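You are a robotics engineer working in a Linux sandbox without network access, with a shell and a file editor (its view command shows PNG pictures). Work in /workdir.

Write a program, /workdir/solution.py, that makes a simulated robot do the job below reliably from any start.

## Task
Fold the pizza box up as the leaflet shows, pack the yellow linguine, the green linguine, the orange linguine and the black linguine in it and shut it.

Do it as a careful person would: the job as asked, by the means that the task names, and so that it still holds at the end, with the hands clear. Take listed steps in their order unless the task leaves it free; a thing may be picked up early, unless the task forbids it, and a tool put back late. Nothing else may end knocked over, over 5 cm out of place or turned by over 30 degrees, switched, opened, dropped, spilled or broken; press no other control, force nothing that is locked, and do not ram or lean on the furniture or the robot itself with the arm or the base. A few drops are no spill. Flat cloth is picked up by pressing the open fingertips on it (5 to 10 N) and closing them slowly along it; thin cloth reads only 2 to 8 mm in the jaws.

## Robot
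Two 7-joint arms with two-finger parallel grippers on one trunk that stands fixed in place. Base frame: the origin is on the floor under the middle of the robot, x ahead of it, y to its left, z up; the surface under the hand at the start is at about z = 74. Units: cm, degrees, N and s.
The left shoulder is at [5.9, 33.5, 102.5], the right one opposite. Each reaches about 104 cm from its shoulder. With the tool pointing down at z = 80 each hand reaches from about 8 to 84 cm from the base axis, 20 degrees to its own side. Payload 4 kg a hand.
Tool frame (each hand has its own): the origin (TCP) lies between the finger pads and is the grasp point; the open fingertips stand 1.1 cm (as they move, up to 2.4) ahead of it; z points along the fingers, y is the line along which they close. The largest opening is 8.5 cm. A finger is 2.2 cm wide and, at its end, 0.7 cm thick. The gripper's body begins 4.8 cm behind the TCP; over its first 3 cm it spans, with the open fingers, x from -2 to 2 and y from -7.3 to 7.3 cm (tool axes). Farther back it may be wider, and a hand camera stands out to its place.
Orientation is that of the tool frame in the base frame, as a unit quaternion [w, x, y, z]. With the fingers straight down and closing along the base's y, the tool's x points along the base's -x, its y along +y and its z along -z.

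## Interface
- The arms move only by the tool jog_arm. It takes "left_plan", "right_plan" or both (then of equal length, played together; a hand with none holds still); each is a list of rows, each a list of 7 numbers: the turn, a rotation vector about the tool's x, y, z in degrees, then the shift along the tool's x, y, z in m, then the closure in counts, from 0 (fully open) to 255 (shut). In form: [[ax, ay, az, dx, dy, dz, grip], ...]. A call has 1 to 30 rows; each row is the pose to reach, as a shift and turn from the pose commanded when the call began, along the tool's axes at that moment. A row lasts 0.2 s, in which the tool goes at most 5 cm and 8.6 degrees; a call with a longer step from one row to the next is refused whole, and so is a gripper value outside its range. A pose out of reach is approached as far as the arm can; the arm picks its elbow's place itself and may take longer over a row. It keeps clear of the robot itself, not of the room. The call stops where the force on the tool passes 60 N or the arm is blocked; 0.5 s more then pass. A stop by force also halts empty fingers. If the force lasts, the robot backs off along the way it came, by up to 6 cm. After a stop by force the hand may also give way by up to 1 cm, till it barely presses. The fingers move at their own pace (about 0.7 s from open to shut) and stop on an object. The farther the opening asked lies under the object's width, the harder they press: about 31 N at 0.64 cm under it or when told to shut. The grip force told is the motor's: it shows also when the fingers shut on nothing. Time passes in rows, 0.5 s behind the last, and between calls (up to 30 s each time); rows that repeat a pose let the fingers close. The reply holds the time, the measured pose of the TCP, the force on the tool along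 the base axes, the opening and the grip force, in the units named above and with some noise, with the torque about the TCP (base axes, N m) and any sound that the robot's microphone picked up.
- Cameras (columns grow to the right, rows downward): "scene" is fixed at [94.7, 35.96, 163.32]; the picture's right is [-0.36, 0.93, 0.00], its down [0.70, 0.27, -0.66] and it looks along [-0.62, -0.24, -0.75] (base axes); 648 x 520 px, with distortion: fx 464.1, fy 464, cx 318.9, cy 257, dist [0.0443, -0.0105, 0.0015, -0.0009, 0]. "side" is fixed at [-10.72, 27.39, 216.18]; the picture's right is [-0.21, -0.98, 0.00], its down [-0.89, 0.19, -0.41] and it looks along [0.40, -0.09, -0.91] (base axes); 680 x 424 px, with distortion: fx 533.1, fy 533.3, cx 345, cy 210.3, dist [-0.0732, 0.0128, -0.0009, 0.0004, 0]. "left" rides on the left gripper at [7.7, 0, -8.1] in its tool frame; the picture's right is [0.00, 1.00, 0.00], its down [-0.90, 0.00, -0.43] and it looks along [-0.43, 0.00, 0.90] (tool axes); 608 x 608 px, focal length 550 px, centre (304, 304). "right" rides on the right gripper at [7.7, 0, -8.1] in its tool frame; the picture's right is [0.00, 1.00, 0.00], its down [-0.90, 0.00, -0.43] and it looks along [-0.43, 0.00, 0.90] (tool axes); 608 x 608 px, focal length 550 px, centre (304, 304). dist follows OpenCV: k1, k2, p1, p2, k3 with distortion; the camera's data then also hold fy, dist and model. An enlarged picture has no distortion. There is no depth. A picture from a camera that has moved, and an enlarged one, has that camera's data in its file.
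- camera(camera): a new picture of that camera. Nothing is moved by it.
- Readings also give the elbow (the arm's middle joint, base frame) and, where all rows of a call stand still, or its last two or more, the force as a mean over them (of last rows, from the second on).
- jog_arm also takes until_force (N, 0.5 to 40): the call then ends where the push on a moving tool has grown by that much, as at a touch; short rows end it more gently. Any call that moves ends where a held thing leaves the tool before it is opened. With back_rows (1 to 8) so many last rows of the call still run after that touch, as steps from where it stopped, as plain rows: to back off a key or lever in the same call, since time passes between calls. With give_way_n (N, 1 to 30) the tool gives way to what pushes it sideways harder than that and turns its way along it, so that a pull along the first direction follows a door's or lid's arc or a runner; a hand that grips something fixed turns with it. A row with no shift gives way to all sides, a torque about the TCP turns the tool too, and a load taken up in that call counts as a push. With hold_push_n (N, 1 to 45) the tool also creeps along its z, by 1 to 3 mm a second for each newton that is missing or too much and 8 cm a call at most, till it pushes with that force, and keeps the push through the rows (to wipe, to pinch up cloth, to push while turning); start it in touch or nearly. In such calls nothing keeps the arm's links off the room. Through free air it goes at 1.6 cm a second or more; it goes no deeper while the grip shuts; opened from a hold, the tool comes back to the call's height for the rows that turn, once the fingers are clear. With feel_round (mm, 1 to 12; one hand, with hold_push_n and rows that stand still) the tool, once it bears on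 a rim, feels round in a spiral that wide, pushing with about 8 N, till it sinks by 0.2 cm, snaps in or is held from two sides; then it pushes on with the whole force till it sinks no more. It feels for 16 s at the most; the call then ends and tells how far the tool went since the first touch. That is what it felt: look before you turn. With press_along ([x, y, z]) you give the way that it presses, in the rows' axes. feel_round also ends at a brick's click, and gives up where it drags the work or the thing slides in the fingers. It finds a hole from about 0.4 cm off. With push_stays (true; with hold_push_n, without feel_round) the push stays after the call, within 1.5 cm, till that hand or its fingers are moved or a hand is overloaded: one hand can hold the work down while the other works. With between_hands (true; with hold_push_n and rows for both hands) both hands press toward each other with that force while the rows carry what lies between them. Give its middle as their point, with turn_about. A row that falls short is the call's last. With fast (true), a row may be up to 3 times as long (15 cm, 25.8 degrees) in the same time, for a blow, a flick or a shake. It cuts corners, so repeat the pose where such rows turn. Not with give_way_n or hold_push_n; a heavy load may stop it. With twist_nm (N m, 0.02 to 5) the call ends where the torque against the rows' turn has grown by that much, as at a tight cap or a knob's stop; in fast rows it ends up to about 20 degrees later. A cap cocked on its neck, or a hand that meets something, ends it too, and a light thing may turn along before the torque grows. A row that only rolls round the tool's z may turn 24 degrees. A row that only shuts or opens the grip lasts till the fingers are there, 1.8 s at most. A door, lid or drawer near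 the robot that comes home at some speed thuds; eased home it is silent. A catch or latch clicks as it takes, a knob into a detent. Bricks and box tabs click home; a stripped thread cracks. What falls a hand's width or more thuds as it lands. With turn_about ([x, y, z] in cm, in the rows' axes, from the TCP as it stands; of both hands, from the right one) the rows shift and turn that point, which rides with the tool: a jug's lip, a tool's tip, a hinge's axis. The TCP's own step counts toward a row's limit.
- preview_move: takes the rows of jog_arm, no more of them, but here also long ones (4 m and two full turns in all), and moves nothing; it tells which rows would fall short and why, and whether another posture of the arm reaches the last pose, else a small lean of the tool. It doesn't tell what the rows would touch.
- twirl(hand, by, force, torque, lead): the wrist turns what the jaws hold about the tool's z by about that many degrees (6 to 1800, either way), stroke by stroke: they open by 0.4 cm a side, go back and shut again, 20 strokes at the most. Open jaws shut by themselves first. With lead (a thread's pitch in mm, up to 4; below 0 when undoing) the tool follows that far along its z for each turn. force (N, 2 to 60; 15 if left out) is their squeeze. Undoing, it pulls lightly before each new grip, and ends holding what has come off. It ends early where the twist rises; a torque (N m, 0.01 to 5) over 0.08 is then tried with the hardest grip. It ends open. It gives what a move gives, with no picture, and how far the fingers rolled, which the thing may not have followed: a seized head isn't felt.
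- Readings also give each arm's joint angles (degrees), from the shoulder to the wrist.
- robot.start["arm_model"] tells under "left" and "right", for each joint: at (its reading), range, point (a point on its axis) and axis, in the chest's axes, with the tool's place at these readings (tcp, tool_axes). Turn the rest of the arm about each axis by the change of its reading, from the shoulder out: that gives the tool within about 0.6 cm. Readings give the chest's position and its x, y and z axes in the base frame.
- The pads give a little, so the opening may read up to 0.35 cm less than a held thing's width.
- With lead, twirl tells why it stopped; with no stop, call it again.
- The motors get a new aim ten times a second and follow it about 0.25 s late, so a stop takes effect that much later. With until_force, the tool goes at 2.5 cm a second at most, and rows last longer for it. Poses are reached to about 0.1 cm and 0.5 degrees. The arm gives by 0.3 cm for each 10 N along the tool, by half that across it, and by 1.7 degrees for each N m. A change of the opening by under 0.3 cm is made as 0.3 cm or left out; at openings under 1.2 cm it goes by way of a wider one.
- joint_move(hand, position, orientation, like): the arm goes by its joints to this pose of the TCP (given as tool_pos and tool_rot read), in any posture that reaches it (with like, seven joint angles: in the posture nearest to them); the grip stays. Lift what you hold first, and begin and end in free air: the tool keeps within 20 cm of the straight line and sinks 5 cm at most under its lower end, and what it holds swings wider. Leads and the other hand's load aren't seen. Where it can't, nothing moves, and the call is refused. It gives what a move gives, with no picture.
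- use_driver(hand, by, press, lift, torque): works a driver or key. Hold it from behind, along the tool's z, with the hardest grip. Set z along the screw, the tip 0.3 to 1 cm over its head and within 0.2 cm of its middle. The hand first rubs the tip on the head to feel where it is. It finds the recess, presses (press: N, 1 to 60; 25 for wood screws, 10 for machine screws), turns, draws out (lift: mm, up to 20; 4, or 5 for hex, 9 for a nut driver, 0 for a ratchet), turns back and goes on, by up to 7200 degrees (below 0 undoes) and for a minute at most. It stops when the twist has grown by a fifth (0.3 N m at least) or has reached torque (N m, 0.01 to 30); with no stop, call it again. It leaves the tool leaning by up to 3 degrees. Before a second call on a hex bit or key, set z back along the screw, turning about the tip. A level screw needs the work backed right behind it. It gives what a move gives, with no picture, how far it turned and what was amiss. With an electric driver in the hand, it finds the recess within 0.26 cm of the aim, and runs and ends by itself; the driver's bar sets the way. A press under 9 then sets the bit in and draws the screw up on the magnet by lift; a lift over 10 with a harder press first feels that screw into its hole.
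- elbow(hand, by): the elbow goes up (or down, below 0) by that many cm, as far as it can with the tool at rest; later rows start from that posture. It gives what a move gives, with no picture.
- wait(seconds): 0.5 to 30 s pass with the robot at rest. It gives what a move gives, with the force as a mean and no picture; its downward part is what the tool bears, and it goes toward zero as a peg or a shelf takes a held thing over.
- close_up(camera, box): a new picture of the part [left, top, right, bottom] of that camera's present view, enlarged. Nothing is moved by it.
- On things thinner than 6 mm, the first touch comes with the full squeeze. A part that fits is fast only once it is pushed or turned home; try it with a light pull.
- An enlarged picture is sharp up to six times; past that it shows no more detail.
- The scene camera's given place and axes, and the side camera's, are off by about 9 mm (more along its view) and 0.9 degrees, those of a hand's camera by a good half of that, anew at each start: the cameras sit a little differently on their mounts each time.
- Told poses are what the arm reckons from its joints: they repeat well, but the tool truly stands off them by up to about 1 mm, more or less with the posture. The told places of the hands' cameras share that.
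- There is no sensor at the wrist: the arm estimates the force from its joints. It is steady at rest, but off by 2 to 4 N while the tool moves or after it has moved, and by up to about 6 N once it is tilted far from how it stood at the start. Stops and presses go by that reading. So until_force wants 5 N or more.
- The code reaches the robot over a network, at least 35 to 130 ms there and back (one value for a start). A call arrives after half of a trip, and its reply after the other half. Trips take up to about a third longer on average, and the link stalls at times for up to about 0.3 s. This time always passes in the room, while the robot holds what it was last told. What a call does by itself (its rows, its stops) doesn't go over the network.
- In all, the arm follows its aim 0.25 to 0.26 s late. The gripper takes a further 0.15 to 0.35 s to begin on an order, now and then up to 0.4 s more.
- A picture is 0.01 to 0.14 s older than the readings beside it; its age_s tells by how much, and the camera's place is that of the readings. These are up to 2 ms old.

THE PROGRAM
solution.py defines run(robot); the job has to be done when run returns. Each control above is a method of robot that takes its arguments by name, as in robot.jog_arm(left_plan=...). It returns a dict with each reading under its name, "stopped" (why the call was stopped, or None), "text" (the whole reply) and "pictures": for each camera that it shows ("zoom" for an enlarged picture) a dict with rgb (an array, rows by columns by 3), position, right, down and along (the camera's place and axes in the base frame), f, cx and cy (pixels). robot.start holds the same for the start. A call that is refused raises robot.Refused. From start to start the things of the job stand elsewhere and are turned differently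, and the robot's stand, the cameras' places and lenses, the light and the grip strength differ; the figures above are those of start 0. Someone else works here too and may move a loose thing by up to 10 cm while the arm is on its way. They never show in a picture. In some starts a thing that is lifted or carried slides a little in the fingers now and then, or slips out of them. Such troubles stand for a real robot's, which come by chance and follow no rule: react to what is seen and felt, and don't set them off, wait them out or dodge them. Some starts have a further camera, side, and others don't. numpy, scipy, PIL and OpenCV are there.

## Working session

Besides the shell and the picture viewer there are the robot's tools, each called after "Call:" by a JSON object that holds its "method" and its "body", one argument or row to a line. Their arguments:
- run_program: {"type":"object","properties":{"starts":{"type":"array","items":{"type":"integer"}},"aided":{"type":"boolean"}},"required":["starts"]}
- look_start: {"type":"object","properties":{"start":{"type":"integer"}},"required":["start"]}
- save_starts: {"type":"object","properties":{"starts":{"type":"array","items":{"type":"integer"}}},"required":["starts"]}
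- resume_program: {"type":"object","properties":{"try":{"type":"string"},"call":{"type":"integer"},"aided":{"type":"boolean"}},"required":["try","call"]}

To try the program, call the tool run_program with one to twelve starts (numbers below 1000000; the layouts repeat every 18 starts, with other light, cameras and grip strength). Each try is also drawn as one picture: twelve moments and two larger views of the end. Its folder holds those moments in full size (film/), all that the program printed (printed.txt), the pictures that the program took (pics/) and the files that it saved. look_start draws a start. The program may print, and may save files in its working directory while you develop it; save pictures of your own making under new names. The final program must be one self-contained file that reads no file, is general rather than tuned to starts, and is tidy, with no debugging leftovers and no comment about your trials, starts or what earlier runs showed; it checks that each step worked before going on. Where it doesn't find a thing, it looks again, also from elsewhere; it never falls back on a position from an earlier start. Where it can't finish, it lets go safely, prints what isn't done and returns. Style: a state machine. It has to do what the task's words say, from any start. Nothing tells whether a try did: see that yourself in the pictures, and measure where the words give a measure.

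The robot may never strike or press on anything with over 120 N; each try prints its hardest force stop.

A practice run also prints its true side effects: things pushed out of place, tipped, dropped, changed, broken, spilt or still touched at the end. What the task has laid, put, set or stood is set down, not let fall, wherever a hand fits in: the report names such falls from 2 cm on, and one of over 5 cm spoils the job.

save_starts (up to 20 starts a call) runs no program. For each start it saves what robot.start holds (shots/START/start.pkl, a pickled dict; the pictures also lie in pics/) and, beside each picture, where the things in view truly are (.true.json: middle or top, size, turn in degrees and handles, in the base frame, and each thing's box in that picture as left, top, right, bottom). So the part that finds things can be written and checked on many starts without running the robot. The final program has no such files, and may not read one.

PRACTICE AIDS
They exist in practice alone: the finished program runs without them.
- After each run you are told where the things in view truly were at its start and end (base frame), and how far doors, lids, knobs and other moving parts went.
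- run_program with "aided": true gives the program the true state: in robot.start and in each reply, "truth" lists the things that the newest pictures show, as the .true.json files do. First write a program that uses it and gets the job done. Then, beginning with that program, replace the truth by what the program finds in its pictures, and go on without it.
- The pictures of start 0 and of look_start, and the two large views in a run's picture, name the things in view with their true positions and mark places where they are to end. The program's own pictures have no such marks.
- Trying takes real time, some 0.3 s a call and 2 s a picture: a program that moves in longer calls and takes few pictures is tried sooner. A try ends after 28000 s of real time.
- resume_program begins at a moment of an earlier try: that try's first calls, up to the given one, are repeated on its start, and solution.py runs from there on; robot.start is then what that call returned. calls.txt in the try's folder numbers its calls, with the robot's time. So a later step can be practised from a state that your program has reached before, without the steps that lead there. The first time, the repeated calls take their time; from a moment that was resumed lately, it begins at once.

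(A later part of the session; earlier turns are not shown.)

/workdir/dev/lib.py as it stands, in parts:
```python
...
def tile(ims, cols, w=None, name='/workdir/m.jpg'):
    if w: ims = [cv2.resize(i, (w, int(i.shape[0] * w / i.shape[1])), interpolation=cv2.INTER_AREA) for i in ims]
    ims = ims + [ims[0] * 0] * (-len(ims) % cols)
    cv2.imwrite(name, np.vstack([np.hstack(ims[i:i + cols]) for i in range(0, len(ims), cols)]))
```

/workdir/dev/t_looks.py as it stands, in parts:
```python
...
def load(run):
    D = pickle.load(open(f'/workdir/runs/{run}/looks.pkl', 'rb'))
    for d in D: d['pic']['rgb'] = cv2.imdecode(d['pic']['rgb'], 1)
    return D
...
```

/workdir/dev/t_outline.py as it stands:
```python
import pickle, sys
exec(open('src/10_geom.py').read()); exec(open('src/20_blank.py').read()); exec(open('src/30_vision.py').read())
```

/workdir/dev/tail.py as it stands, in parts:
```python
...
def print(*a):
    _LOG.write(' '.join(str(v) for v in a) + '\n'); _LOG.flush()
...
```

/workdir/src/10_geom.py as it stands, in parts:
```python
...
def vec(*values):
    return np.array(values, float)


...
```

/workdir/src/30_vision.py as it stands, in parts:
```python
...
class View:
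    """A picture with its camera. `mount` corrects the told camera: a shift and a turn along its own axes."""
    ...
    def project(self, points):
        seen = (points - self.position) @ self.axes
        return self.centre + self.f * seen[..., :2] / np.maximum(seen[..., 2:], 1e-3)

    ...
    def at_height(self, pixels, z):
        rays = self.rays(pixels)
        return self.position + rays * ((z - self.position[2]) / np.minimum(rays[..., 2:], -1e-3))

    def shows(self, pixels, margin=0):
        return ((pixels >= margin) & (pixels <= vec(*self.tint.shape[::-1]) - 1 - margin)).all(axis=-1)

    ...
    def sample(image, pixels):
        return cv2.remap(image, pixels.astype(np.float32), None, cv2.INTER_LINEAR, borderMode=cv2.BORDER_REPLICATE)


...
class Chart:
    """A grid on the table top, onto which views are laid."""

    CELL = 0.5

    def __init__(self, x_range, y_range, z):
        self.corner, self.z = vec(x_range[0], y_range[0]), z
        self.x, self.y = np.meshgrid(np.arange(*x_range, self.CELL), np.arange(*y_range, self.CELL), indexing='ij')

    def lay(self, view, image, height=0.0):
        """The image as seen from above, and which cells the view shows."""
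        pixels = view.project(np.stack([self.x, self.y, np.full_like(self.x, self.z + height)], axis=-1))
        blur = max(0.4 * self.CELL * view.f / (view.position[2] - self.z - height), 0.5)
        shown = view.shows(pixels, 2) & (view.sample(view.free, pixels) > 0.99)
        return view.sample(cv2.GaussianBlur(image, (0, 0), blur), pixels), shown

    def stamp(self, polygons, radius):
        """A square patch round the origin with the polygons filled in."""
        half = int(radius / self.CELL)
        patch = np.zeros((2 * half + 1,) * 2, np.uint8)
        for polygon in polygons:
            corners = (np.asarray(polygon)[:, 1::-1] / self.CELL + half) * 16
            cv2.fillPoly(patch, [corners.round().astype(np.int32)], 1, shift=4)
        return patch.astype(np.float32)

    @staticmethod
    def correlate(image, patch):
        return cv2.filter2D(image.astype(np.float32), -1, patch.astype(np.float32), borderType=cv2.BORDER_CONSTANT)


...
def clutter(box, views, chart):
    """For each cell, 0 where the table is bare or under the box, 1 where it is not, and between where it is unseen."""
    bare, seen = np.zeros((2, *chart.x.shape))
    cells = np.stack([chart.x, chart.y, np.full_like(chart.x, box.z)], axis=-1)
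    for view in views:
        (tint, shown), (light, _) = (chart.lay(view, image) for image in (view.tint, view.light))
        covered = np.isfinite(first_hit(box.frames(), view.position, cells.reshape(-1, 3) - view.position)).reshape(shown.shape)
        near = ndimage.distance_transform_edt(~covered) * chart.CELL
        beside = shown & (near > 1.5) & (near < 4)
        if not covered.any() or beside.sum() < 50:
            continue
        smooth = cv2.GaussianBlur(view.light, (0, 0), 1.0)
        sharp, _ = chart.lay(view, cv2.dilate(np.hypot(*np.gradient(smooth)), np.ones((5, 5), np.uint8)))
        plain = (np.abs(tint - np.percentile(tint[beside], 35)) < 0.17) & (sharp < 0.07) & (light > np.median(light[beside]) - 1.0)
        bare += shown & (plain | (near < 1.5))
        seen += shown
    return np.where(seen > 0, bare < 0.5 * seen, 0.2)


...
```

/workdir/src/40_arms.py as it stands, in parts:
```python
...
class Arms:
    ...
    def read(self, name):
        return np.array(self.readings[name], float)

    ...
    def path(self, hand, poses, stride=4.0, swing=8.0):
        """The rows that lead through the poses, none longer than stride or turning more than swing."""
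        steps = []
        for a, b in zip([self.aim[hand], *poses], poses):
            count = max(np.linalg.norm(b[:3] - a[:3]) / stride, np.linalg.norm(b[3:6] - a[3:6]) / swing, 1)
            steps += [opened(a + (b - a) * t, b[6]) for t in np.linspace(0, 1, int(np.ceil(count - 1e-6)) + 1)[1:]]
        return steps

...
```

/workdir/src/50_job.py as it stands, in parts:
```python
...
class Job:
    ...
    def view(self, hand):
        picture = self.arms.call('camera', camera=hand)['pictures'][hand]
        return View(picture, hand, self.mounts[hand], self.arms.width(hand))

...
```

```bash
cd /workdir && cat dev/tail.py dev/m_truth.py dev/m_res.py dev/build.sh dev/log.sh dev/lib.py dev/t_fit.py dev/t_ov.py dev/t_looks.py
```

```text
# ======================================================================== dev only
import pickle, traceback, builtins
_LOG = open('log.txt', 'w')
def print(*a):
    _LOG.write(' '.join(str(v) for v in a) + '\n'); _LOG.flush()
TRUTH_NAME = {n: n.replace('far', 'left').replace('near', 'right').replace('wing', 'lid wing').replace('flap', 'lid flap') for n in NAMES}
short = lambda n: ''.join(w[0] for w in n.split()).upper() + 'g' * ('wing' in n)
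class DevJob(Job):
    def __init__(s, robot):
        s.true_folds = dict.fromkeys(NAMES, 0.0); s.things = {}; s.seen = {}; s.data = []; s.count = 0; s.nests = []; s.tb = None
        if 'arm_model' not in robot.start or FIRST != 'find':
            robot.start['arm_model'] = {h: dict(point=[None, [5.9, 33.5 * g, 0]], axis=[[0, 0, -g]] * 7, at=robot.start[h + '_joint angles']) for h, g in (('left', 1), ('right', -1))}
        super().__init__(robot)
        call = s.arms.call
        def wrapped(control, **a):
            r = call(control, **a); s.count += 1
            if r.get('stopped') and 'changed by as much' not in r['stopped'] and ('held thing' not in r['stopped'] or s.state == 'pack'): print('  STOP', r['stopped'][:230])
            for ln in r['text'].split('\n'):
                if control == 'preview_move':
                    if 'every row' not in ln: print('  PREV', re.sub(r'row [\d, ]+\(', '(', ln)[:150])
                elif ('reach' in ln and control != 'elbow') or ln.startswith('heard'): print('  TXT', ln[:230])
            if 'truth' in r: s.take(r['truth'])
            return r
        s.arms.call = wrapped
        if 'truth' in robot.start: s.take(robot.start['truth'])
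    def take(s, truth):
        s.seen = {t['name'][10:] or 'floor': t for t in truth if t['name'].startswith('pizza box')}
        for n in NAMES[1:]:
            if TRUTH_NAME[n] in s.seen: s.true_folds[n] = s.seen[TRUTH_NAME[n]]['now']
        s.nests = [t['centre'] for t in truth if t['name'] == 'linguine'] or s.nests
        A, B = [], []
        flat = Box(0, 0, 0, 0, s.true_folds); R, t = flat.frames()
        if 'floor' in s.seen: A.append((0, 0)); B.append(s.seen['floor']['centre'][:2])
        for n, p in (('front wall', (0, 8.65)), ('back wall', (0, -8.62)), ('far side', (8.15, 0.03)), ('near side', (-8.15, 0.03)), ('lid', (0, -12.93)), ('flap', (0, -29.17))):
            if TRUTH_NAME[n] in s.seen and (n not in ('lid', 'flap') or abs(s.true_folds['back wall']) + abs(s.true_folds['lid']) < 1): A.append(p); B.append(s.seen[TRUTH_NAME[n]]['pivot'][:2])
        if len(A) >= 2 and np.ptp(np.array(A), axis=0).max() > 8:
            A, B = np.array(A, float), np.array(B, float); a, b = A - A.mean(0), B - B.mean(0)
            yaw = np.degrees(np.arctan2((a[:, 0] * b[:, 1] - a[:, 1] * b[:, 0]).sum(), (a * b).sum()))
            s.tb = Box(*(B.mean(0) - turn(Z * yaw)[:2, :2] @ A.mean(0)), yaw, 74, s.true_folds)
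    def folds_text(s, folds):
        return ' '.join(f"{short(n)}={v:.0f}" for n, v in folds.items() if abs(v) > 1.5 and abs(v - s.shown.get(n, 0)) > 1.5)
    shown = {}
    def note(s, tag, *hands):
        o = f"{tag} #{s.count} t={s.arms.readings['time']:.0f} " + s.folds_text(s.true_folds); s.shown = dict(s.true_folds)
        for h in hands:
            p = s.arms.pose(h); tip = s.box.local(p[:3] + tool_axes(p)[:, 2] * finger_length(s.arms.width(h)))
            o += f" |{h[0]} {np.round(tip, 1).tolist()} F{np.round(s.arms.read(h + '_contact_force') @ s.box.axes).astype(int).tolist()} w{s.arms.width(h)} f{s.arms.readings[h + '_finger_force']:.0f}".replace(', ', ',')
        print(o)
    def sync(s, n):
        if not AIDED: return
        for cam in ('scene', 'side'):
            if cam in s.arms.robot.start['pictures'] or cam == 'scene': s.arms.call('camera', camera=cam); break
        for d in s.data[-n:]: d['true'] = (s.tb.x, s.tb.y, s.tb.yaw, 74, dict(s.true_folds))
    def view(s, hand):
        v = super().view(hand); pic = s.arms.readings['pictures'][hand]
        s.data.append(dict(pic=dict(pic, rgb=cv2.imencode('.png', pic['rgb'])[1]), hand=hand, w=s.arms.width(hand), tag=s.state, mount=s.mounts[hand].copy(),
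                           prior=(s.box.x, s.box.y, s.box.yaw, s.box.z, dict(s.box.folds)), true=s.tb and (s.tb.x, s.tb.y, s.tb.yaw, 74, dict(s.true_folds)), nests=list(s.nests)))
        return v
    def resume(s):
        for cam in ('scene', 'left', 'right', 'scene'): s.arms.call('camera', camera=cam)
        s.true_folds.update(RESUME.get('folds', {}))
        s.box = Box(s.tb.x, s.tb.y, s.tb.yaw, 74, s.true_folds); s.holds.update(RESUME.get('holds', {}))
        for h, w in RESUME.get('widths', {}).items(): s.arms.aim[h][6] = w
        print('resume', np.round(s.arms.aim['left'], 1), np.round(s.arms.aim['right'], 1))
    def run(s):
        try:
            s.state = FIRST
            if FIRST != 'find': s.resume()
            while s.state != 'done' and s.state != LAST:
                print('==', s.state, f'#{s.count}', np.round([s.box.x, s.box.y, s.box.yaw], 1), 'J', np.round(s.arms.read('left_joint angles')), np.round(s.arms.read('right_joint angles')))
                try: s.state = getattr(s, s.state)()
                except Trouble as e:
                    print('TROUBLE', str(e)[:200], [f.name for f in traceback.extract_tb(e.__traceback__)][1:]); s.note('at', 'left', 'right')
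                    print('   J', np.round(s.arms.read('left_joint angles')), np.round(s.arms.read('right_joint angles')))
                    s.state = s.recover(e)
        except Exception:
            print(''.join(l for l in traceback.format_exc().splitlines(True) if '^^' not in l)[-420:])
        finally:
            s.shown = {}; s.note('end')
            pickle.dump(s.data, open('looks.pkl', 'wb'))
def run(robot):
    global AIDED
    AIDED = 'truth' in robot.start
    np.set_printoptions(suppress=True, linewidth=200)
    TheJob(robot).run()
FIRST, LAST = 'find', 'done'
class TheJob(DevJob):
    def read_box(s, views):
        s.sync(len(views))
        s.data[-1].update(guesses=s.guesses, n=len(views))
        s.box = Box(s.tb.x, s.tb.y, s.tb.yaw, 74, s.true_folds)
        s.note('look')
        return True
    def find_nest(s, colour):
        s.view_from('left', vec(46, 20, 74 + 48), -90, 0)
        s.arms.call('camera', camera='scene')
        known = list({tuple(n) for n in s.nests + s.data[-1]['nests']})
        board = [n for n in known if np.abs(s.box.local(n)[:2]).max() > 9]
        s.view_from('left', vec(*board[0][:2], 74 + 28), -45, 0)
        return vec(*board[0]) - Z * 1.5, [vec(*n) for n in board[1:]]
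FIRST, LAST = 'front_wall', 'back_wall'
RESUME = dict(looked='front', folds={'inner wall': 91, 'near back ear': 84, 'far back ear': 83}, holds={'right': 'floor, from behind'}, widths={'left': 8.5, 'right': 8.5})
class TheJob(DevJob):
    def read_box(s, views):
        s.sync(len(views))
        s.data[-1].update(guesses=s.guesses, n=len(views))
        s.box = Box(s.tb.x, s.tb.y, s.tb.yaw, 74, s.true_folds)
        s.note('look')
        return True
    def resume(s):
        super().resume(); s.calibrated = True; s.work_place = s.box; s.looked_from = RESUME.get('looked')
#!/bin/bash
cd /workdir; cat src/*.py > solution.py
if [ -n "$1" ]; then cat dev/tail.py dev/m_$1.py >> solution.py; fi
python3 -m py_compile solution.py && wc -l solution.py
#!/bin/bash
cd /workdir; N=$(ls runs | tail -1 | cut -d_ -f1); for R in runs/${N}_*; do echo "#### $R"; cat $R/log.txt | tail -${1:-200} | cut -c1-${2:-220}; done
import pickle, sys, glob, time
for f in sorted(glob.glob('/workdir/src/[1-3]*.py')): exec(open(f).read())
def draw(view, box, window=4, scale=1):
    im = cv2.resize(view.rgb.astype(np.uint8)[:, :, ::-1], None, fx=scale, fy=scale, interpolation=cv2.INTER_CUBIC).copy()
    rim = Rim(box, view); off = rim.measure(window)
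    for p, n, o, s in zip(rim.pixel, rim.normal, off, rim.skyline):
        col = (0, 0, 255) if not np.isfinite(o) else (0, 255, 0) if abs(o) < 1.8 else (0, 255, 255)
        cv2.circle(im, tuple(np.round(((p + 0.5) * scale - 0.5) * 16).astype(int)), 20, col, -1, cv2.LINE_AA, 4)
    return im
def tile(ims, cols, w=None, name='/workdir/m.jpg'):
    if w: ims = [cv2.resize(i, (w, int(i.shape[0] * w / i.shape[1])), interpolation=cv2.INTER_AREA) for i in ims]
    ims = ims + [ims[0] * 0] * (-len(ims) % cols)
    cv2.imwrite(name, np.vstack([np.hstack(ims[i:i + cols]) for i in range(0, len(ims), cols)]))
import sys; sys.path.insert(0, '/workdir/dev'); from t_looks import *
def any_angle(name): return [{name: a} for a in (0, 22, 42, 62, 82, 100)]
short = lambda n: ''.join(w[0] for w in n.split()).upper() + 'g' * ('wing' in n)
def cases(run):
    D = load(run); out = []
    for i, d in enumerate(D):
        if 'n' not in d: continue
        T = Box(*d['true']); P = Box(*d['prior']); g = d.get('guesses')
        if d['tag'] == 'shut': T = T.folded({'back wall': 90, 'lid': 92}); P = P.folded({'back wall': 40})
        if g is None:
            ch = [n for n in NAMES if abs(T.folds[n] - P.folds[n]) > 10]; g = any_angle(ch[0]) if len(ch) == 1 else [{n: T.folds[n] for n in ch}, {}]
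        out.append((i, d['tag'], T, P, g, D[i - d['n'] + 1:i + 1]))
    return out
def one(a):
    i, tag, T, P, g, ds = a; t0 = time.time(); V = [mk(d) for d in ds]
    F = read(P, V, g) if 'read' in globals() else best_fit(P, V, g); B = F.box; e = T.local(B.origin)
    bad = [f'{short(n)} {B.folds[n]:.0f}/{T.folds[n]:.0f}' for n in NAMES if abs(B.folds[n] - T.folds[n]) > (1.5 if 'wing' in n and T.folds[n] > 60 else 4)]
    at = vec(0, {'r': -23 if 'lid' in tag or 'back' in tag else -4, 'l': 8}[ds[0]['hand'][0]], 0); e = T.local(B.world(at)) - at
    flag = bad or F.share < 0.7 or F.doubt > 0.04 or max(abs(e[0]), abs(e[1]), abs(B.yaw - T.yaw) / 3) > 0.3
    return flag, f"{i} {tag[:6]} {F.found}/{F.expected} d{F.doubt:.3f} e {e[0]:.2f} {e[1]:.2f} {B.yaw - T.yaw:.1f} mv {P.gap(T):.1f} {' '.join(bad)}", F.found / F.expected, F.doubt, time.time() - t0
if __name__ == '__main__':
    from multiprocessing import Pool
    for run in sys.argv[1:]:
        with Pool(2) as p: R = p.map(one, cases(run))
        print('##', run, len(R), 'frac min/med', np.round(np.percentile([r[2] for r in R], (0, 50)), 2), 'doubt', np.round(np.percentile([r[3] for r in R], (50, 100)), 3), 't', round(max(r[4] for r in R), 1))
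        for r in R:
            if r[0]: print('  ', r[1])
import sys; sys.path.insert(0, '/workdir/dev'); from t_fit import *
ims=[]
for a in sys.argv[1:]:
    run,i,k=a.split(':')[:3]; c=[c for c in cases(run) if c[0]==int(i)][0]; V=[mk(d) for d in c[5]]
    F=best_fit(c[3],V,c[4]); im=draw(V[int(k)],F.box if a.count(':')<3 else c[2]); cv2.putText(im,a,(5,20),0,0.6,(0,255,255),2); ims.append(im)
tile(ims,3,520)
exec(open('/workdir/dev/lib.py').read())
def load(run):
    D = pickle.load(open(f'/workdir/runs/{run}/looks.pkl', 'rb'))
    for d in D: d['pic']['rgb'] = cv2.imdecode(d['pic']['rgb'], 1)
    return D
def mk(d): return View(d['pic'], d['hand'], d['mount'], d['w'])
if __name__ == '__main__':
    D = load(sys.argv[1]); idx = eval(sys.argv[2]) if len(sys.argv) > 2 else range(len(D)); ims = []
    for i in idx:
        d = D[i]; im = draw(mk(d), Box(*d['true'])) if len(sys.argv) > 4 else np.ascontiguousarray(d['pic']['rgb'][:, :, ::-1])
        cv2.putText(im, f"{i} {d['tag']} {d['hand'][0]}", (5, 25), 0, 0.9, (0, 255, 255), 2); ims.append(im)
    tile(ims, 4, int(sys.argv[3]) if len(sys.argv) > 3 else 390)
```

View /workdir/start0/pics/000_scene.png

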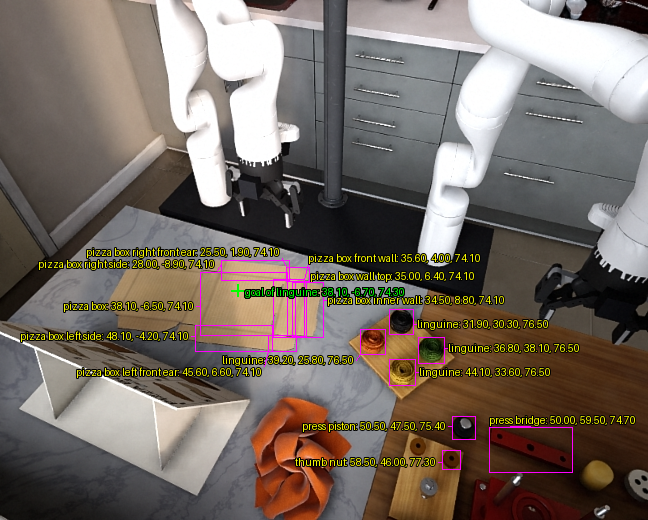

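```bash
cd /workdir && python3 dev/t_looks.py 051_start36 "[80,81,82,84,85,86,88,89,90,92,93,94]" 380 && ls runs | tail -30 && nproc
```

```text
040_start15
041_start15
042_start15
043_start18
043_start19
043_start20
043_start21
043_start22
043_start23
043_start24
043_start25
043_start26
044_start23
044_start33
045_start33
046_start33
047_start33
048_start33
049_start20
049_start22
049_start23
049_start26
050_start36
050_start38
050_start41
051_start36
051_start41
052_start41
053_start41
054_start41
2
```

View /workdir/m.jpg

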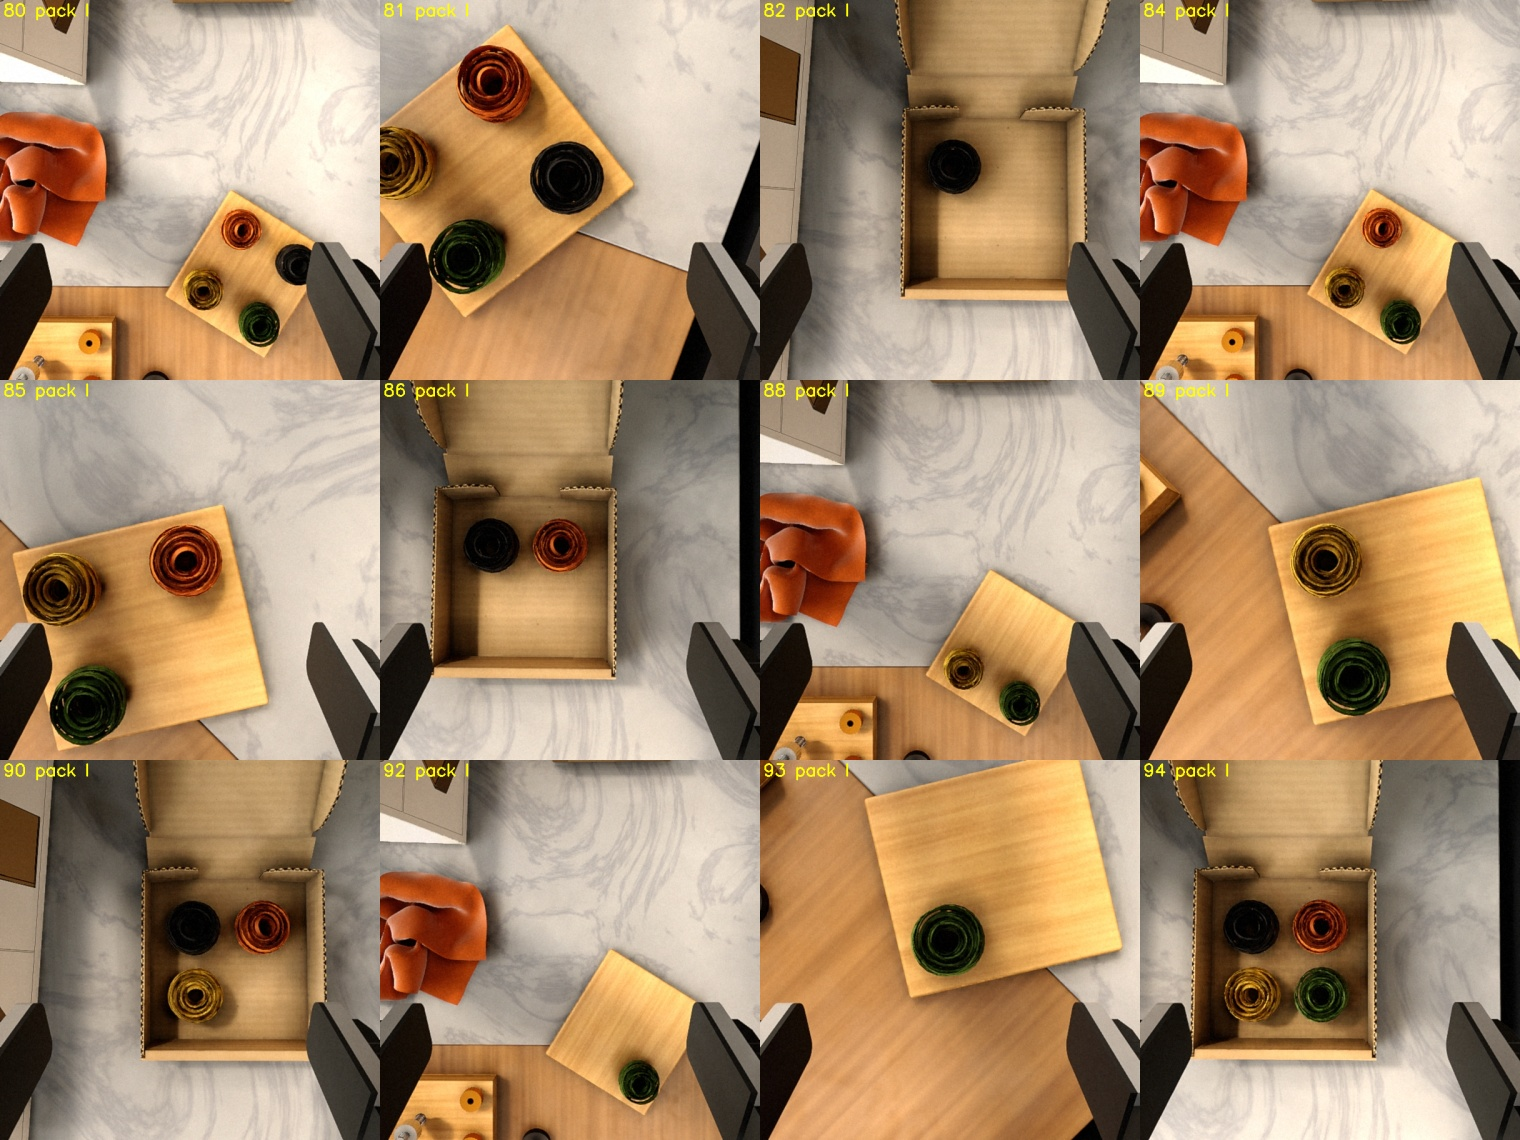

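```bash
cd /workdir && python3 - <<'E'
import pickle,json,glob
s=pickle.load(open('shots/3/start.pkl','rb')); print(s.keys(), s['pictures'].keys(), s['pictures']['left'].keys())
print(glob.glob('shots/3/pics/*'))
t=json.load(open(glob.glob('shots/3/pics/*scene*.true.json')[0]))
t=t if isinstance(t,list) else t.get('things',t)
print([x for x in t if 'ling' in x['name']][:2]); print({x['name'] for x in t})
d=pickle.load(open('runs/043_start20/views.pkl','rb')); print([(p['hand'],p['tag'],[round(v) for v in p['position']]) for p in d['pics']])
E
cat runs/051_start36/printed.txt | head; ls runs/051_start36; grep -n "pack" runs/051_start36/log.txt | head -20
```

```text
dict_keys(['stopped', 'text', 'time', 'left_tool_pos', 'left_tool_rot', 'left_contact_force', 'left_torque', 'left_grip_width', 'left_finger_force', 'left_joint angles', 'left_elbow', 'right_tool_pos', 'right_tool_rot', 'right_contact_force', 'right_torque', 'right_grip_width', 'right_finger_force', 'right_joint angles', 'right_elbow', 'chest position', 'chest axes', 'pictures', 'arm_model']) dict_keys(['scene', 'right', 'left', 'side']) dict_keys(['position', 'right', 'down', 'along', 'f', 'cx', 'cy', 'age_s', 'rgb'])
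['shots/3/pics/000_scene.png', 'shots/3/pics/000_left.json', 'shots/3/pics/000_left.png', 'shots/3/pics/000_side.true.json', 'shots/3/pics/000_scene.json', 'shots/3/pics/000_scene.true.json', 'shots/3/pics/000_right.true.json', 'shots/3/pics/000_right.png', 'shots/3/pics/000_left.true.json', 'shots/3/pics/000_side.json', 'shots/3/pics/000_right.json', 'shots/3/pics/000_side.png']
[{'name': 'linguine', 'centre': [61.7, 11.6, 76.5], 'size': [5.4, 5.3, 3.0], 'yaw': 80.0, 'tilt': 0, 'foot_top_z': [75.0, 78.0], 'box': [153, 296, 189, 330]}, {'name': 'linguine', 'centre': [63.3, 20.1, 76.5], 'size': [5.4, 5.3, 3.0], 'yaw': 150.0, 'tilt': 0, 'foot_top_z': [75.0, 78.0], 'box': [94, 312, 132, 349]}]
{'pasta nest board', 'pizza box right front ear', 'press piston', 'pizza box', 'pizza box left side', 'linguine', 'pizza box wall top', 'pizza box front wall', 'pizza box back wall', 'pizza box right side', 'pizza box inside', 'pizza box right back ear', 'pizza box inner wall'}
[('right', 'survey', [28, -36, 124]), ('left', 'survey', [28, 6, 124]), ('right', 'survey', [44, -30, 124]), ('left', 'survey', [42, 10, 124]), ('right', 'cal', [26, -42, 110]), ('right', 'cal', [40, -25, 104]), ('right', 'cal', [44, -41, 98]), ('right', 'cal', [35, -27, 92]), ('left', 'cal', [38, -21, 110]), ('left', 'cal', [51, -28, 104]), ('left', 'cal', [57, -16, 98]), ('left', 'cal', [44, -17, 92])]
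calls.txt
film
film.png
log.txt
looks.pkl
pics
printed.txt
solution.py
142:== pack #594 [ 40.2 -14.    0.8] J [ 46.  21.   2.  99. -30.  44.  64.] [-53.  30. -14.  91. -16.  80. 136.]
150:== pack #620 [ 40.2 -14.    0.8] J [ 60.  21.  21. 100. -40.  47.  72.] [-53.  30. -14.  91. -16.  80. 136.]
158:== pack #646 [ 40.2 -14.    0.4] J [ 41.  27.   4.  88. -32.  51.  70.] [-53.  30. -14.  91. -16.  80. 136.]
163:== pack #669 [ 40.2 -14.    0.8] J [ 56.  20.  16. 100. -38.  47.  71.] [-53.  30. -14.  91. -16.  80. 136.]
```

```bash
cd /workdir && python3 - <<'E'
import re
s=open('src/30_vision.py').read()
s=s.replace('''    CELL = 0.5

    def __init__(self, x_range, y_range, z):
        self.corner, self.z = vec(x_range[0], y_range[0]), z
        self.x, self.y = np.meshgrid(np.arange(*x_range, self.CELL), np.arange(*y_range, self.CELL), indexing='ij')
''','''    def __init__(self, x_range, y_range, z, cell=0.5):
        self.z, self.cell = z, cell
        self.x, self.y = np.meshgrid(np.arange(*x_range, cell), np.arange(*y_range, cell), indexing='ij')
''').replace('self.CELL','self.cell').replace('chart.CELL','chart.cell')
s=s.replace("max(0.4 * self.cell * view.f / (view.position[2] - self.z - height), 0.5)","max(0.4 * self.cell * view.f / max(view.position[2] - self.z - height, 5), 0.5)")
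open('src/30_vision.py','w').write(s)
E
cat > src/35_nests.py <<'E'


# ---------------------------------------------------------------------------------------------- seeing the nests

NEST_RADIUS, NEST_HEIGHT = 2.65, 3.0


class Nest(NamedTuple):
    base: np.ndarray   # the middle of its underside
    colour: str
    rings: float       # how plainly its strands circle the middle
    extra: tuple


def find_nests(view, z):
    """The nests that a view shows, taken to stand at height z."""
    height = 0.75 * NEST_HEIGHT
    corners = view.at_height(vec(*view.tint.shape[::-1]) * [(0, 0), (0, 1), (1, 0), (1, 1)], z + height)[:, :2]
    corners = np.clip(corners, view.position[:2] - 45, view.position[:2] + 45)
    chart = Chart(*zip(corners.min(axis=0), corners.max(axis=0)), z, 0.1)
    light, shown = chart.lay(view, view.light, height)
    rgb, _ = chart.lay(view, view.rgb, height)
    gx, gy = np.gradient(ndimage.gaussian_filter(light, 0.7))
    weight = shown / (gx ** 2 + gy ** 2 + 0.04 ** 2)
    dx, dy = (np.indices((91, 91)) - 45) * chart.cell
    radius, angle = np.hypot(dx, dy), np.arctan2(dy, dx)

    def mean(image, low, high, factor=1.0):
        band = (radius >= low) & (radius < high)
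        return chart.correlate(image, band * factor / band.sum())

    def circling(low, high):
        return mean((gx ** 2 - gy ** 2) * weight, low, high, np.cos(2 * angle)) + mean(2 * gx * gy * weight, low, high, np.sin(2 * angle))
    inner, outer = circling(0.6, 1.7), circling(1.7, 2.9)
    rings = np.sqrt(np.maximum(inner, 0) * np.maximum(outer, 0))
    dark = mean(light * shown, 3.2, 4.4) / np.maximum(mean(shown, 3.2, 4.4), 0.1) - mean(light, 0, 2.4)
    nests = []
    for cell in map(tuple, np.argwhere((rings == ndimage.maximum_filter(rings, 41)) & (rings > 0.12))):
        disc = (np.hypot(chart.x - chart.x[cell], chart.y - chart.y[cell]) < 2.2) & shown
        red, green, blue = rgb[disc].mean(axis=0) + 4
        nests.append(Nest(vec(chart.x[cell], chart.y[cell], z), '', float(rings[cell]), (inner[cell], outer[cell], dark[cell], np.log(green / red), np.log(blue / green), np.log((red + green + blue) / 3), view.grey, disc.sum() / 1520)))
    return nests
E
cat > dev/t_nest.py <<'E'
import sys, json; sys.path.insert(0, '/workdir/dev'); from t_looks import *
def truth(n):
    P = {}
    for f in glob.glob(f'/workdir/shots/{n % 18}/pics/*.true.json'):
        t = json.load(open(f)); t = t if isinstance(t, list) else t['things']
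        for x in t:
            if x['name'] == 'linguine': P[tuple(x['centre'])] = 1
    return np.array(list(P))
def data():
    for n in range(18):
        p = pickle.load(open(f'/workdir/shots/{n}/start.pkl', 'rb'))['pictures']
        for h in ('left', 'right'): yield f's{n}{h[0]}', View(p[h], h, np.zeros(6), 8.5), truth(n)
    for n in range(18, 27):
        for k, p in enumerate(pickle.load(open(f'/workdir/runs/043_start{n}/views.pkl', 'rb'))['pics']):
            if p['hand'] == 'left' and p['tag'] == 'survey': yield f'v{n}.{k}', View(p, 'left', np.zeros(6), 8.5), truth(n)
    for r in ('051_start36', '048_start33', '049_start22', '049_start26'):
        for k, d in enumerate(load(r)):
            if d.get('tag') in ('pack',): yield f'{r[-2:]}.{k}', mk(d), np.array(d['nests']).reshape(-1, 3)
if __name__ == '__main__':
    G, B, M = [], [], []
    for tag, v, T in data():
        N = find_nests(v, 75)
        for n in N:
            d = np.linalg.norm(T[:, :2] - n.base[:2], axis=1).min() if len(T) else 9
            (G if d < 2 else B).append((tag, n, d, v))
        for t in T:
            px = v.project(t[None]); 
            if v.shows(px, 25)[0] and v.sample(v.free, px[None])[0, 0] > 0.5 and not any(np.linalg.norm(t[:2] - n.base[:2]) < 2 for n in N): M.append((tag, np.round(px[0])))
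    pickle.dump(([(a, b, c) for a, b, c, _ in G], [(a, b, c) for a, b, c, _ in B]), open('/tmp/n.pkl', 'wb'))
    print('good', len(G), np.round(np.percentile([g[1].rings for g in G], (0, 5, 25, 50, 100)), 2), 'missed', M)
    def crop(g):
        px = g[3].project(g[1].base[None] + Z * 2.2)[0]; s = int(4.5 * g[3].f / np.linalg.norm(g[1].base - g[3].position))
        im = cv2.resize(cv2.getRectSubPix(g[3].rgb.astype(np.uint8), (2 * s, 2 * s), tuple(map(float, px))), (96, 96))[:, :, ::-1].copy()
        cv2.putText(im, f'{g[0]} {g[1].rings:.2f}', (1, 10), 0, 0.38, (255, 255, 0), 1); cv2.putText(im, f'd{g[1].extra[2]:.2f}', (1, 92), 0, 0.38, (255, 255, 0), 1); return im
    tile([crop(g) for g in sorted(G, key=lambda g: g[1].rings)[:30]] + [crop(g) for g in sorted(B, key=lambda g: -g[1].rings)[:60]], 15)
E
OMP_NUM_THREADS=1 python3 dev/t_nest.py
```

```text
good 225 [0.15 0.29 0.48 0.53 0.72] missed []
```

View /workdir/m.jpg

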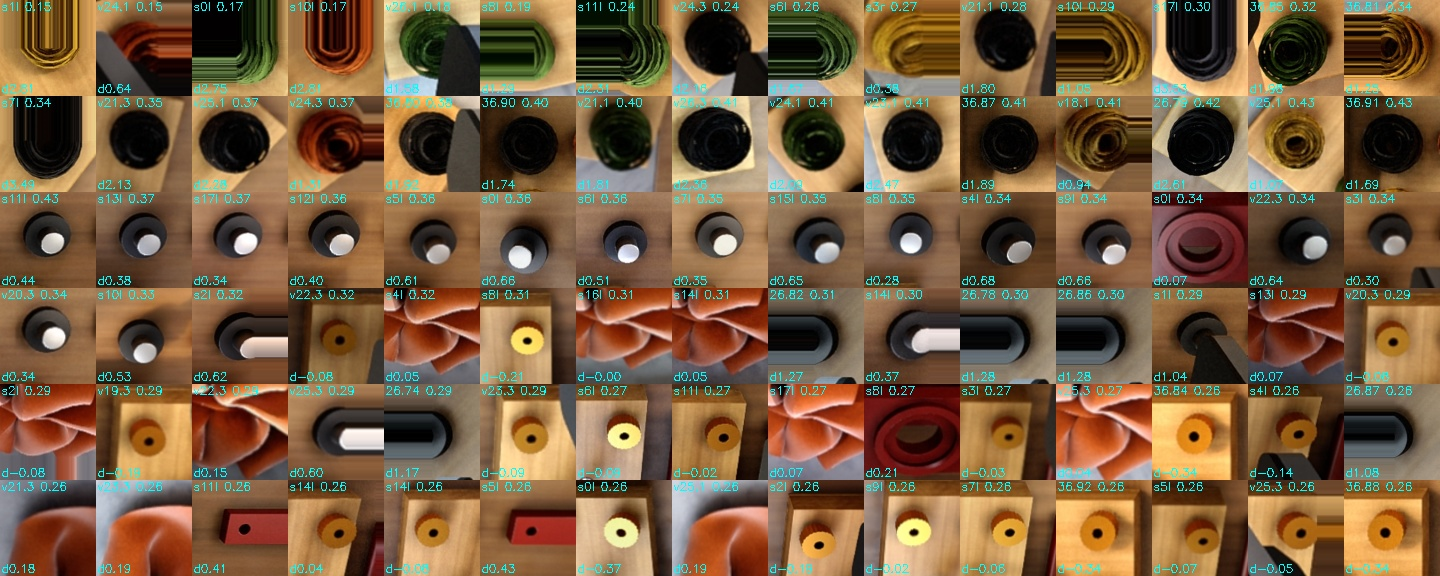

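```bash
cd /workdir && sed -i 's/disc.sum() \/ 1520)))/disc.sum() \/ 1520, (mean(light, 0, 0.9) - mean(light, 1.2, 2.3))[cell])))/' src/35_nests.py && OMP_NUM_THREADS=1 python3 dev/t_nest.py && cat > /tmp/p.py <<'E'
import sys; sys.path.insert(0,'/workdir/dev'); from t_looks import *
G,B=pickle.load(open('/tmp/n.pkl','rb'))
im=np.full((500,1500,3),255,np.uint8)
def put(k,x,y,xr,yr,c):
    cv2.circle(im,(int(k*500+20+(x-xr[0])/(xr[1]-xr[0])*460),int(480-(y-yr[0])/(yr[1]-yr[0])*460)),3,c,-1)
for L,good in ((B,0),(G,1)):
  for tag,n,d in L:
    i,o,dark,gr,bg,l,grey,part,core=n.extra
    if part<0.9 or n.rings<0.2: continue
    c=(200,0,200) if not good else (0,0,0) if l<2.9 and bg>-0.45 else (0,160,0) if gr>0.03 else (0,190,220) if gr>-0.55 else (0,90,255)
    put(0,n.rings,dark,(0.1,0.8),(-0.5,3.5),c); put(1,n.rings,core,(0.1,0.8),(-2,2),c)
    if good: put(2,gr,bg,(-1.3,0.7),(-2,0.5),c)
for k in range(3): cv2.rectangle(im,(k*500+20,20),(k*500+480,480),(0,0,0))
cv2.imwrite('/workdir/m.png',im)
A=np.array([(*n.extra,n.rings) for t,n,d in G if n.extra[7]>0.9])
for name,m in (('k',A[:,4]>-0.4),('g',(A[:,3]>0.03)&(A[:,4]<-0.4)),('y',(A[:,3]<0.03)&(A[:,3]>-0.55)&(A[:,4]<-0.4)),('o',A[:,3]<-0.55)):
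    print(name,m.sum(),np.round(A[m].min(0),2),np.round(A[m].max(0),2),np.round(np.median(A[m],0),2),sep='\n  ')
E
python3 /tmp/p.py
```

```text
good 225 [0.15 0.29 0.48 0.53 0.72] missed []
k
  53
  [ 0.19  0.3   1.51 -0.22 -0.19  2.09 -0.23  0.95 -0.93  0.24]
  [ 0.63  0.74  2.61  0.09  0.1   3.12  0.36  1.   -0.08  0.67]
  [ 0.44  0.57  2.35 -0.1  -0.06  2.51  0.03  1.   -0.49  0.5 ]
g
  50
  [ 0.33  0.42  1.07  0.11 -1.11  2.72 -0.23  0.91 -1.52  0.4 ]
  [ 0.72  0.73  2.11  0.51 -0.68  4.05  0.7   1.   -0.42  0.72]
  [ 0.56  0.62  1.82  0.25 -0.83  3.23  0.01  1.   -0.89  0.59]
y
  52
  [ 0.42  0.41  0.07 -0.54 -1.5   3.61 -0.23  0.93 -1.39  0.41]
  [ 0.72  0.62  1.35 -0.24 -0.88  4.53  0.15  1.   -0.16  0.66]
  [ 0.56  0.51  0.98 -0.37 -1.12  4.02  0.01  1.   -0.97  0.53]
o
  53
  [ 0.35  0.4   0.58 -1.25 -1.05  3.32 -0.23  0.91 -1.17  0.37]
  [ 0.7   0.73  1.58 -0.88 -0.49  4.11  0.15  1.   -0.07  0.7 ]
  [ 0.52  0.57  1.26 -1.04 -0.75  3.7   0.01  1.   -0.69  0.55]
```

View /workdir/m.png

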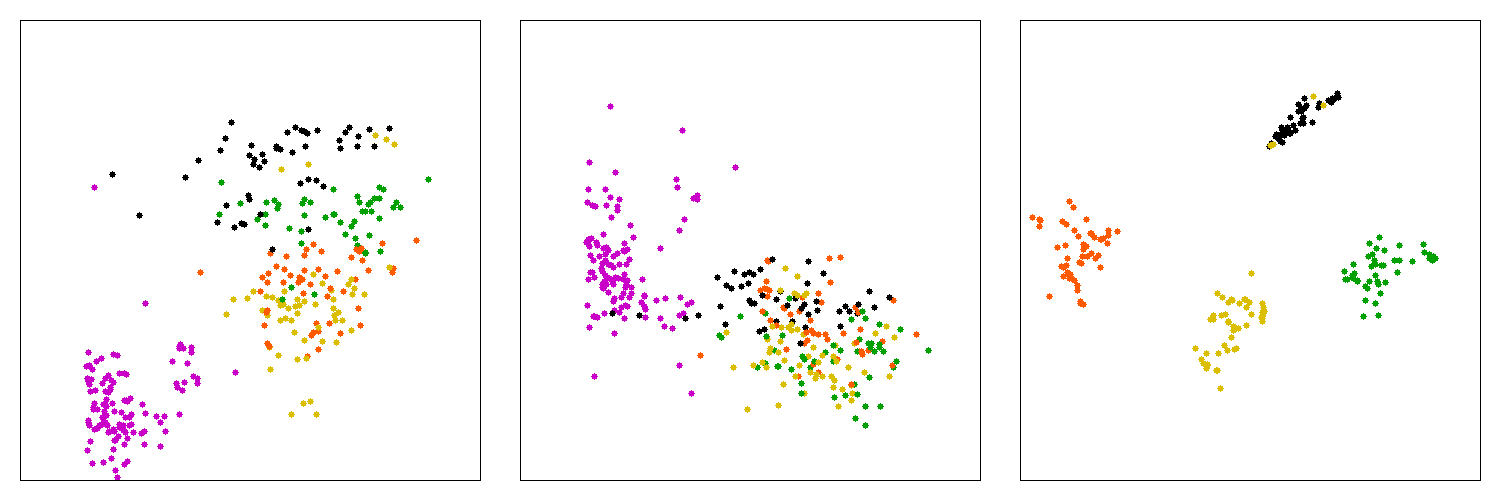

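```bash
cd /workdir && cat > src/35_nests.py <<'E'


# ---------------------------------------------------------------------------------------------- seeing the nests

NEST_HEIGHT = 3.0
# The logarithms of green over red and of blue over green, in the order in which the linguine is packed.
COLOURS = {'yellow': (-0.37, -1.12), 'green': (0.25, -0.83), 'orange': (-1.04, -0.75), 'black': (-0.1, -0.06)}


def find_nests(view, z):
    """For each colour that a view shows, the middle of the nest's underside, taken to lie at height z.

    A nest is a disc, darker than its ground and darkest in the middle, whose strands all circle that middle.
    """
    height = 0.75 * NEST_HEIGHT
    corners = view.at_height(vec(*view.tint.shape[::-1]) * [(0, 0), (0, 1), (1, 0), (1, 1)], z + height)[:, :2]
    corners = np.clip(corners, view.position[:2] - 45, view.position[:2] + 45)
    chart = Chart(*zip(corners.min(axis=0), corners.max(axis=0)), z, 0.1)
    (light, shown), (rgb, _) = (chart.lay(view, image, height) for image in (view.light, view.rgb))
    gx, gy = np.gradient(ndimage.gaussian_filter(light, 0.7))
    weight = shown / (gx ** 2 + gy ** 2 + 0.04 ** 2)
    dx, dy = (np.indices((91, 91)) - 45) * chart.cell
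    radius, angle = np.hypot(dx, dy), np.arctan2(dy, dx)

    def mean(image, low, high, factor=1.0):
        band = (radius >= low) & (radius < high)
        return chart.correlate(image, band * factor / band.sum())

    def circling(low, high):
        return np.maximum(mean((gx ** 2 - gy ** 2) * weight, low, high, np.cos(2 * angle))
                          + mean(2 * gx * gy * weight, low, high, np.sin(2 * angle)), 0)
    rings = np.sqrt(circling(0.6, 1.7) * circling(1.7, 2.9))
    dark = mean(light * shown, 3.2, 4.4) / np.maximum(mean(shown, 3.2, 4.4), 0.1) - mean(light, 0, 2.4)
    core = mean(light, 0, 0.9) - mean(light, 1.2, 2.3)
    likeness = rings + 0.1 * np.clip(dark, 0, 2) - 0.3 * np.maximum(core, 0)
    peaks = (rings == ndimage.maximum_filter(rings, 41)) & (likeness > 0.41) & (mean(shown, 0, 2.4) > 0.7)
    nests = {}
    for cell in sorted(map(tuple, np.argwhere(peaks)), key=likeness.__getitem__):
        disc = (np.hypot(chart.x - chart.x[cell], chart.y - chart.y[cell]) < 2.2) & shown
        hue = np.diff(np.log(rgb[disc].mean(axis=0) + 4))
        miss, colour = min((np.linalg.norm(hue - typical), colour) for colour, typical in COLOURS.items())
        if miss < 0.6 and (colour != 'black' or dark[cell] > 0.9):
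            nests[colour] = vec(chart.x[cell], chart.y[cell], z)
    return nests
E
python3 - <<'E'
s=open('/workdir/dev/t_nest.py').read()
s=s[:s.index("if __name__")]+'''if __name__ == '__main__':
    E = []
    for tag, v, T in data():
        N = find_nests(v, 75)
        for c, n in N.items():
            d = np.linalg.norm(T[:, :2] - n[:2], axis=1).min() if len(T) else 9
            if d > 2: print('false', tag, c, np.round(n, 1))
            elif tag[0] not in 'sv': E.append((round(v.position[2]), d))
        for t in T:
            px = v.project(t[None])
            if v.shows(px, 25)[0] and v.sample(v.free, px[None])[0, 0] > 0.5 and not any(np.linalg.norm(t[:2] - n[:2]) < 2 for n in N.values()): print('miss', tag, np.round(px[0]))
    E = np.array(E)
    for z in np.unique(E[:, 0]): print(z, np.round(np.percentile(E[E[:, 0] == z, 1], (50, 90, 100)), 2))
'''
open('/workdir/dev/t_nest.py','w').write(s)
E
OMP_NUM_THREADS=1 python3 dev/t_nest.py; python3 dev/t_looks.py 051_start36 "[96,97,100,101]" 400; python3 - <<'E'
import sys; sys.path.insert(0,'/workdir/dev'); from t_looks import *
for r in ('051_start36','048_start33','049_start22','049_start26'):
    D=load(r); print(r,[(i,d.get('tag'),round(d['true'][4]['back wall']),round(d['true'][4]['lid'])) for i,d in enumerate(D) if 'shut' in d.get('tag','')])
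E
```

```text
miss 36.85 [138. 520.]
false 26.75 black [50.4 30.4 75. ]
99.0 [0.1  0.23 0.23]
101.0 [0.11 0.26 0.34]
106.0 [0.12 0.18 0.21]
108.0 [0.24 0.35 0.44]
109.0 [0.25 0.48 0.5 ]
111.0 [0.14 0.18 0.25]
121.0 [0.32 0.38 0.4 ]
122.0 [0.4 0.4 0.4]
051_start36 [(96, 'shut', 40, 92), (97, 'shut', 40, 92), (98, 'shut', 40, 95), (99, 'shut', 40, 95), (100, 'shut', 40, 95), (101, 'shut', 40, 95), (102, 'shut', 40, 95), (103, 'shut', 40, 95), (104, 'shut', 40, 95), (105, 'shut', 40, 95)]
048_start33 [(19, 'shut', 40, 92), (20, 'shut', 40, 92)]
049_start22 []
049_start26 []
```

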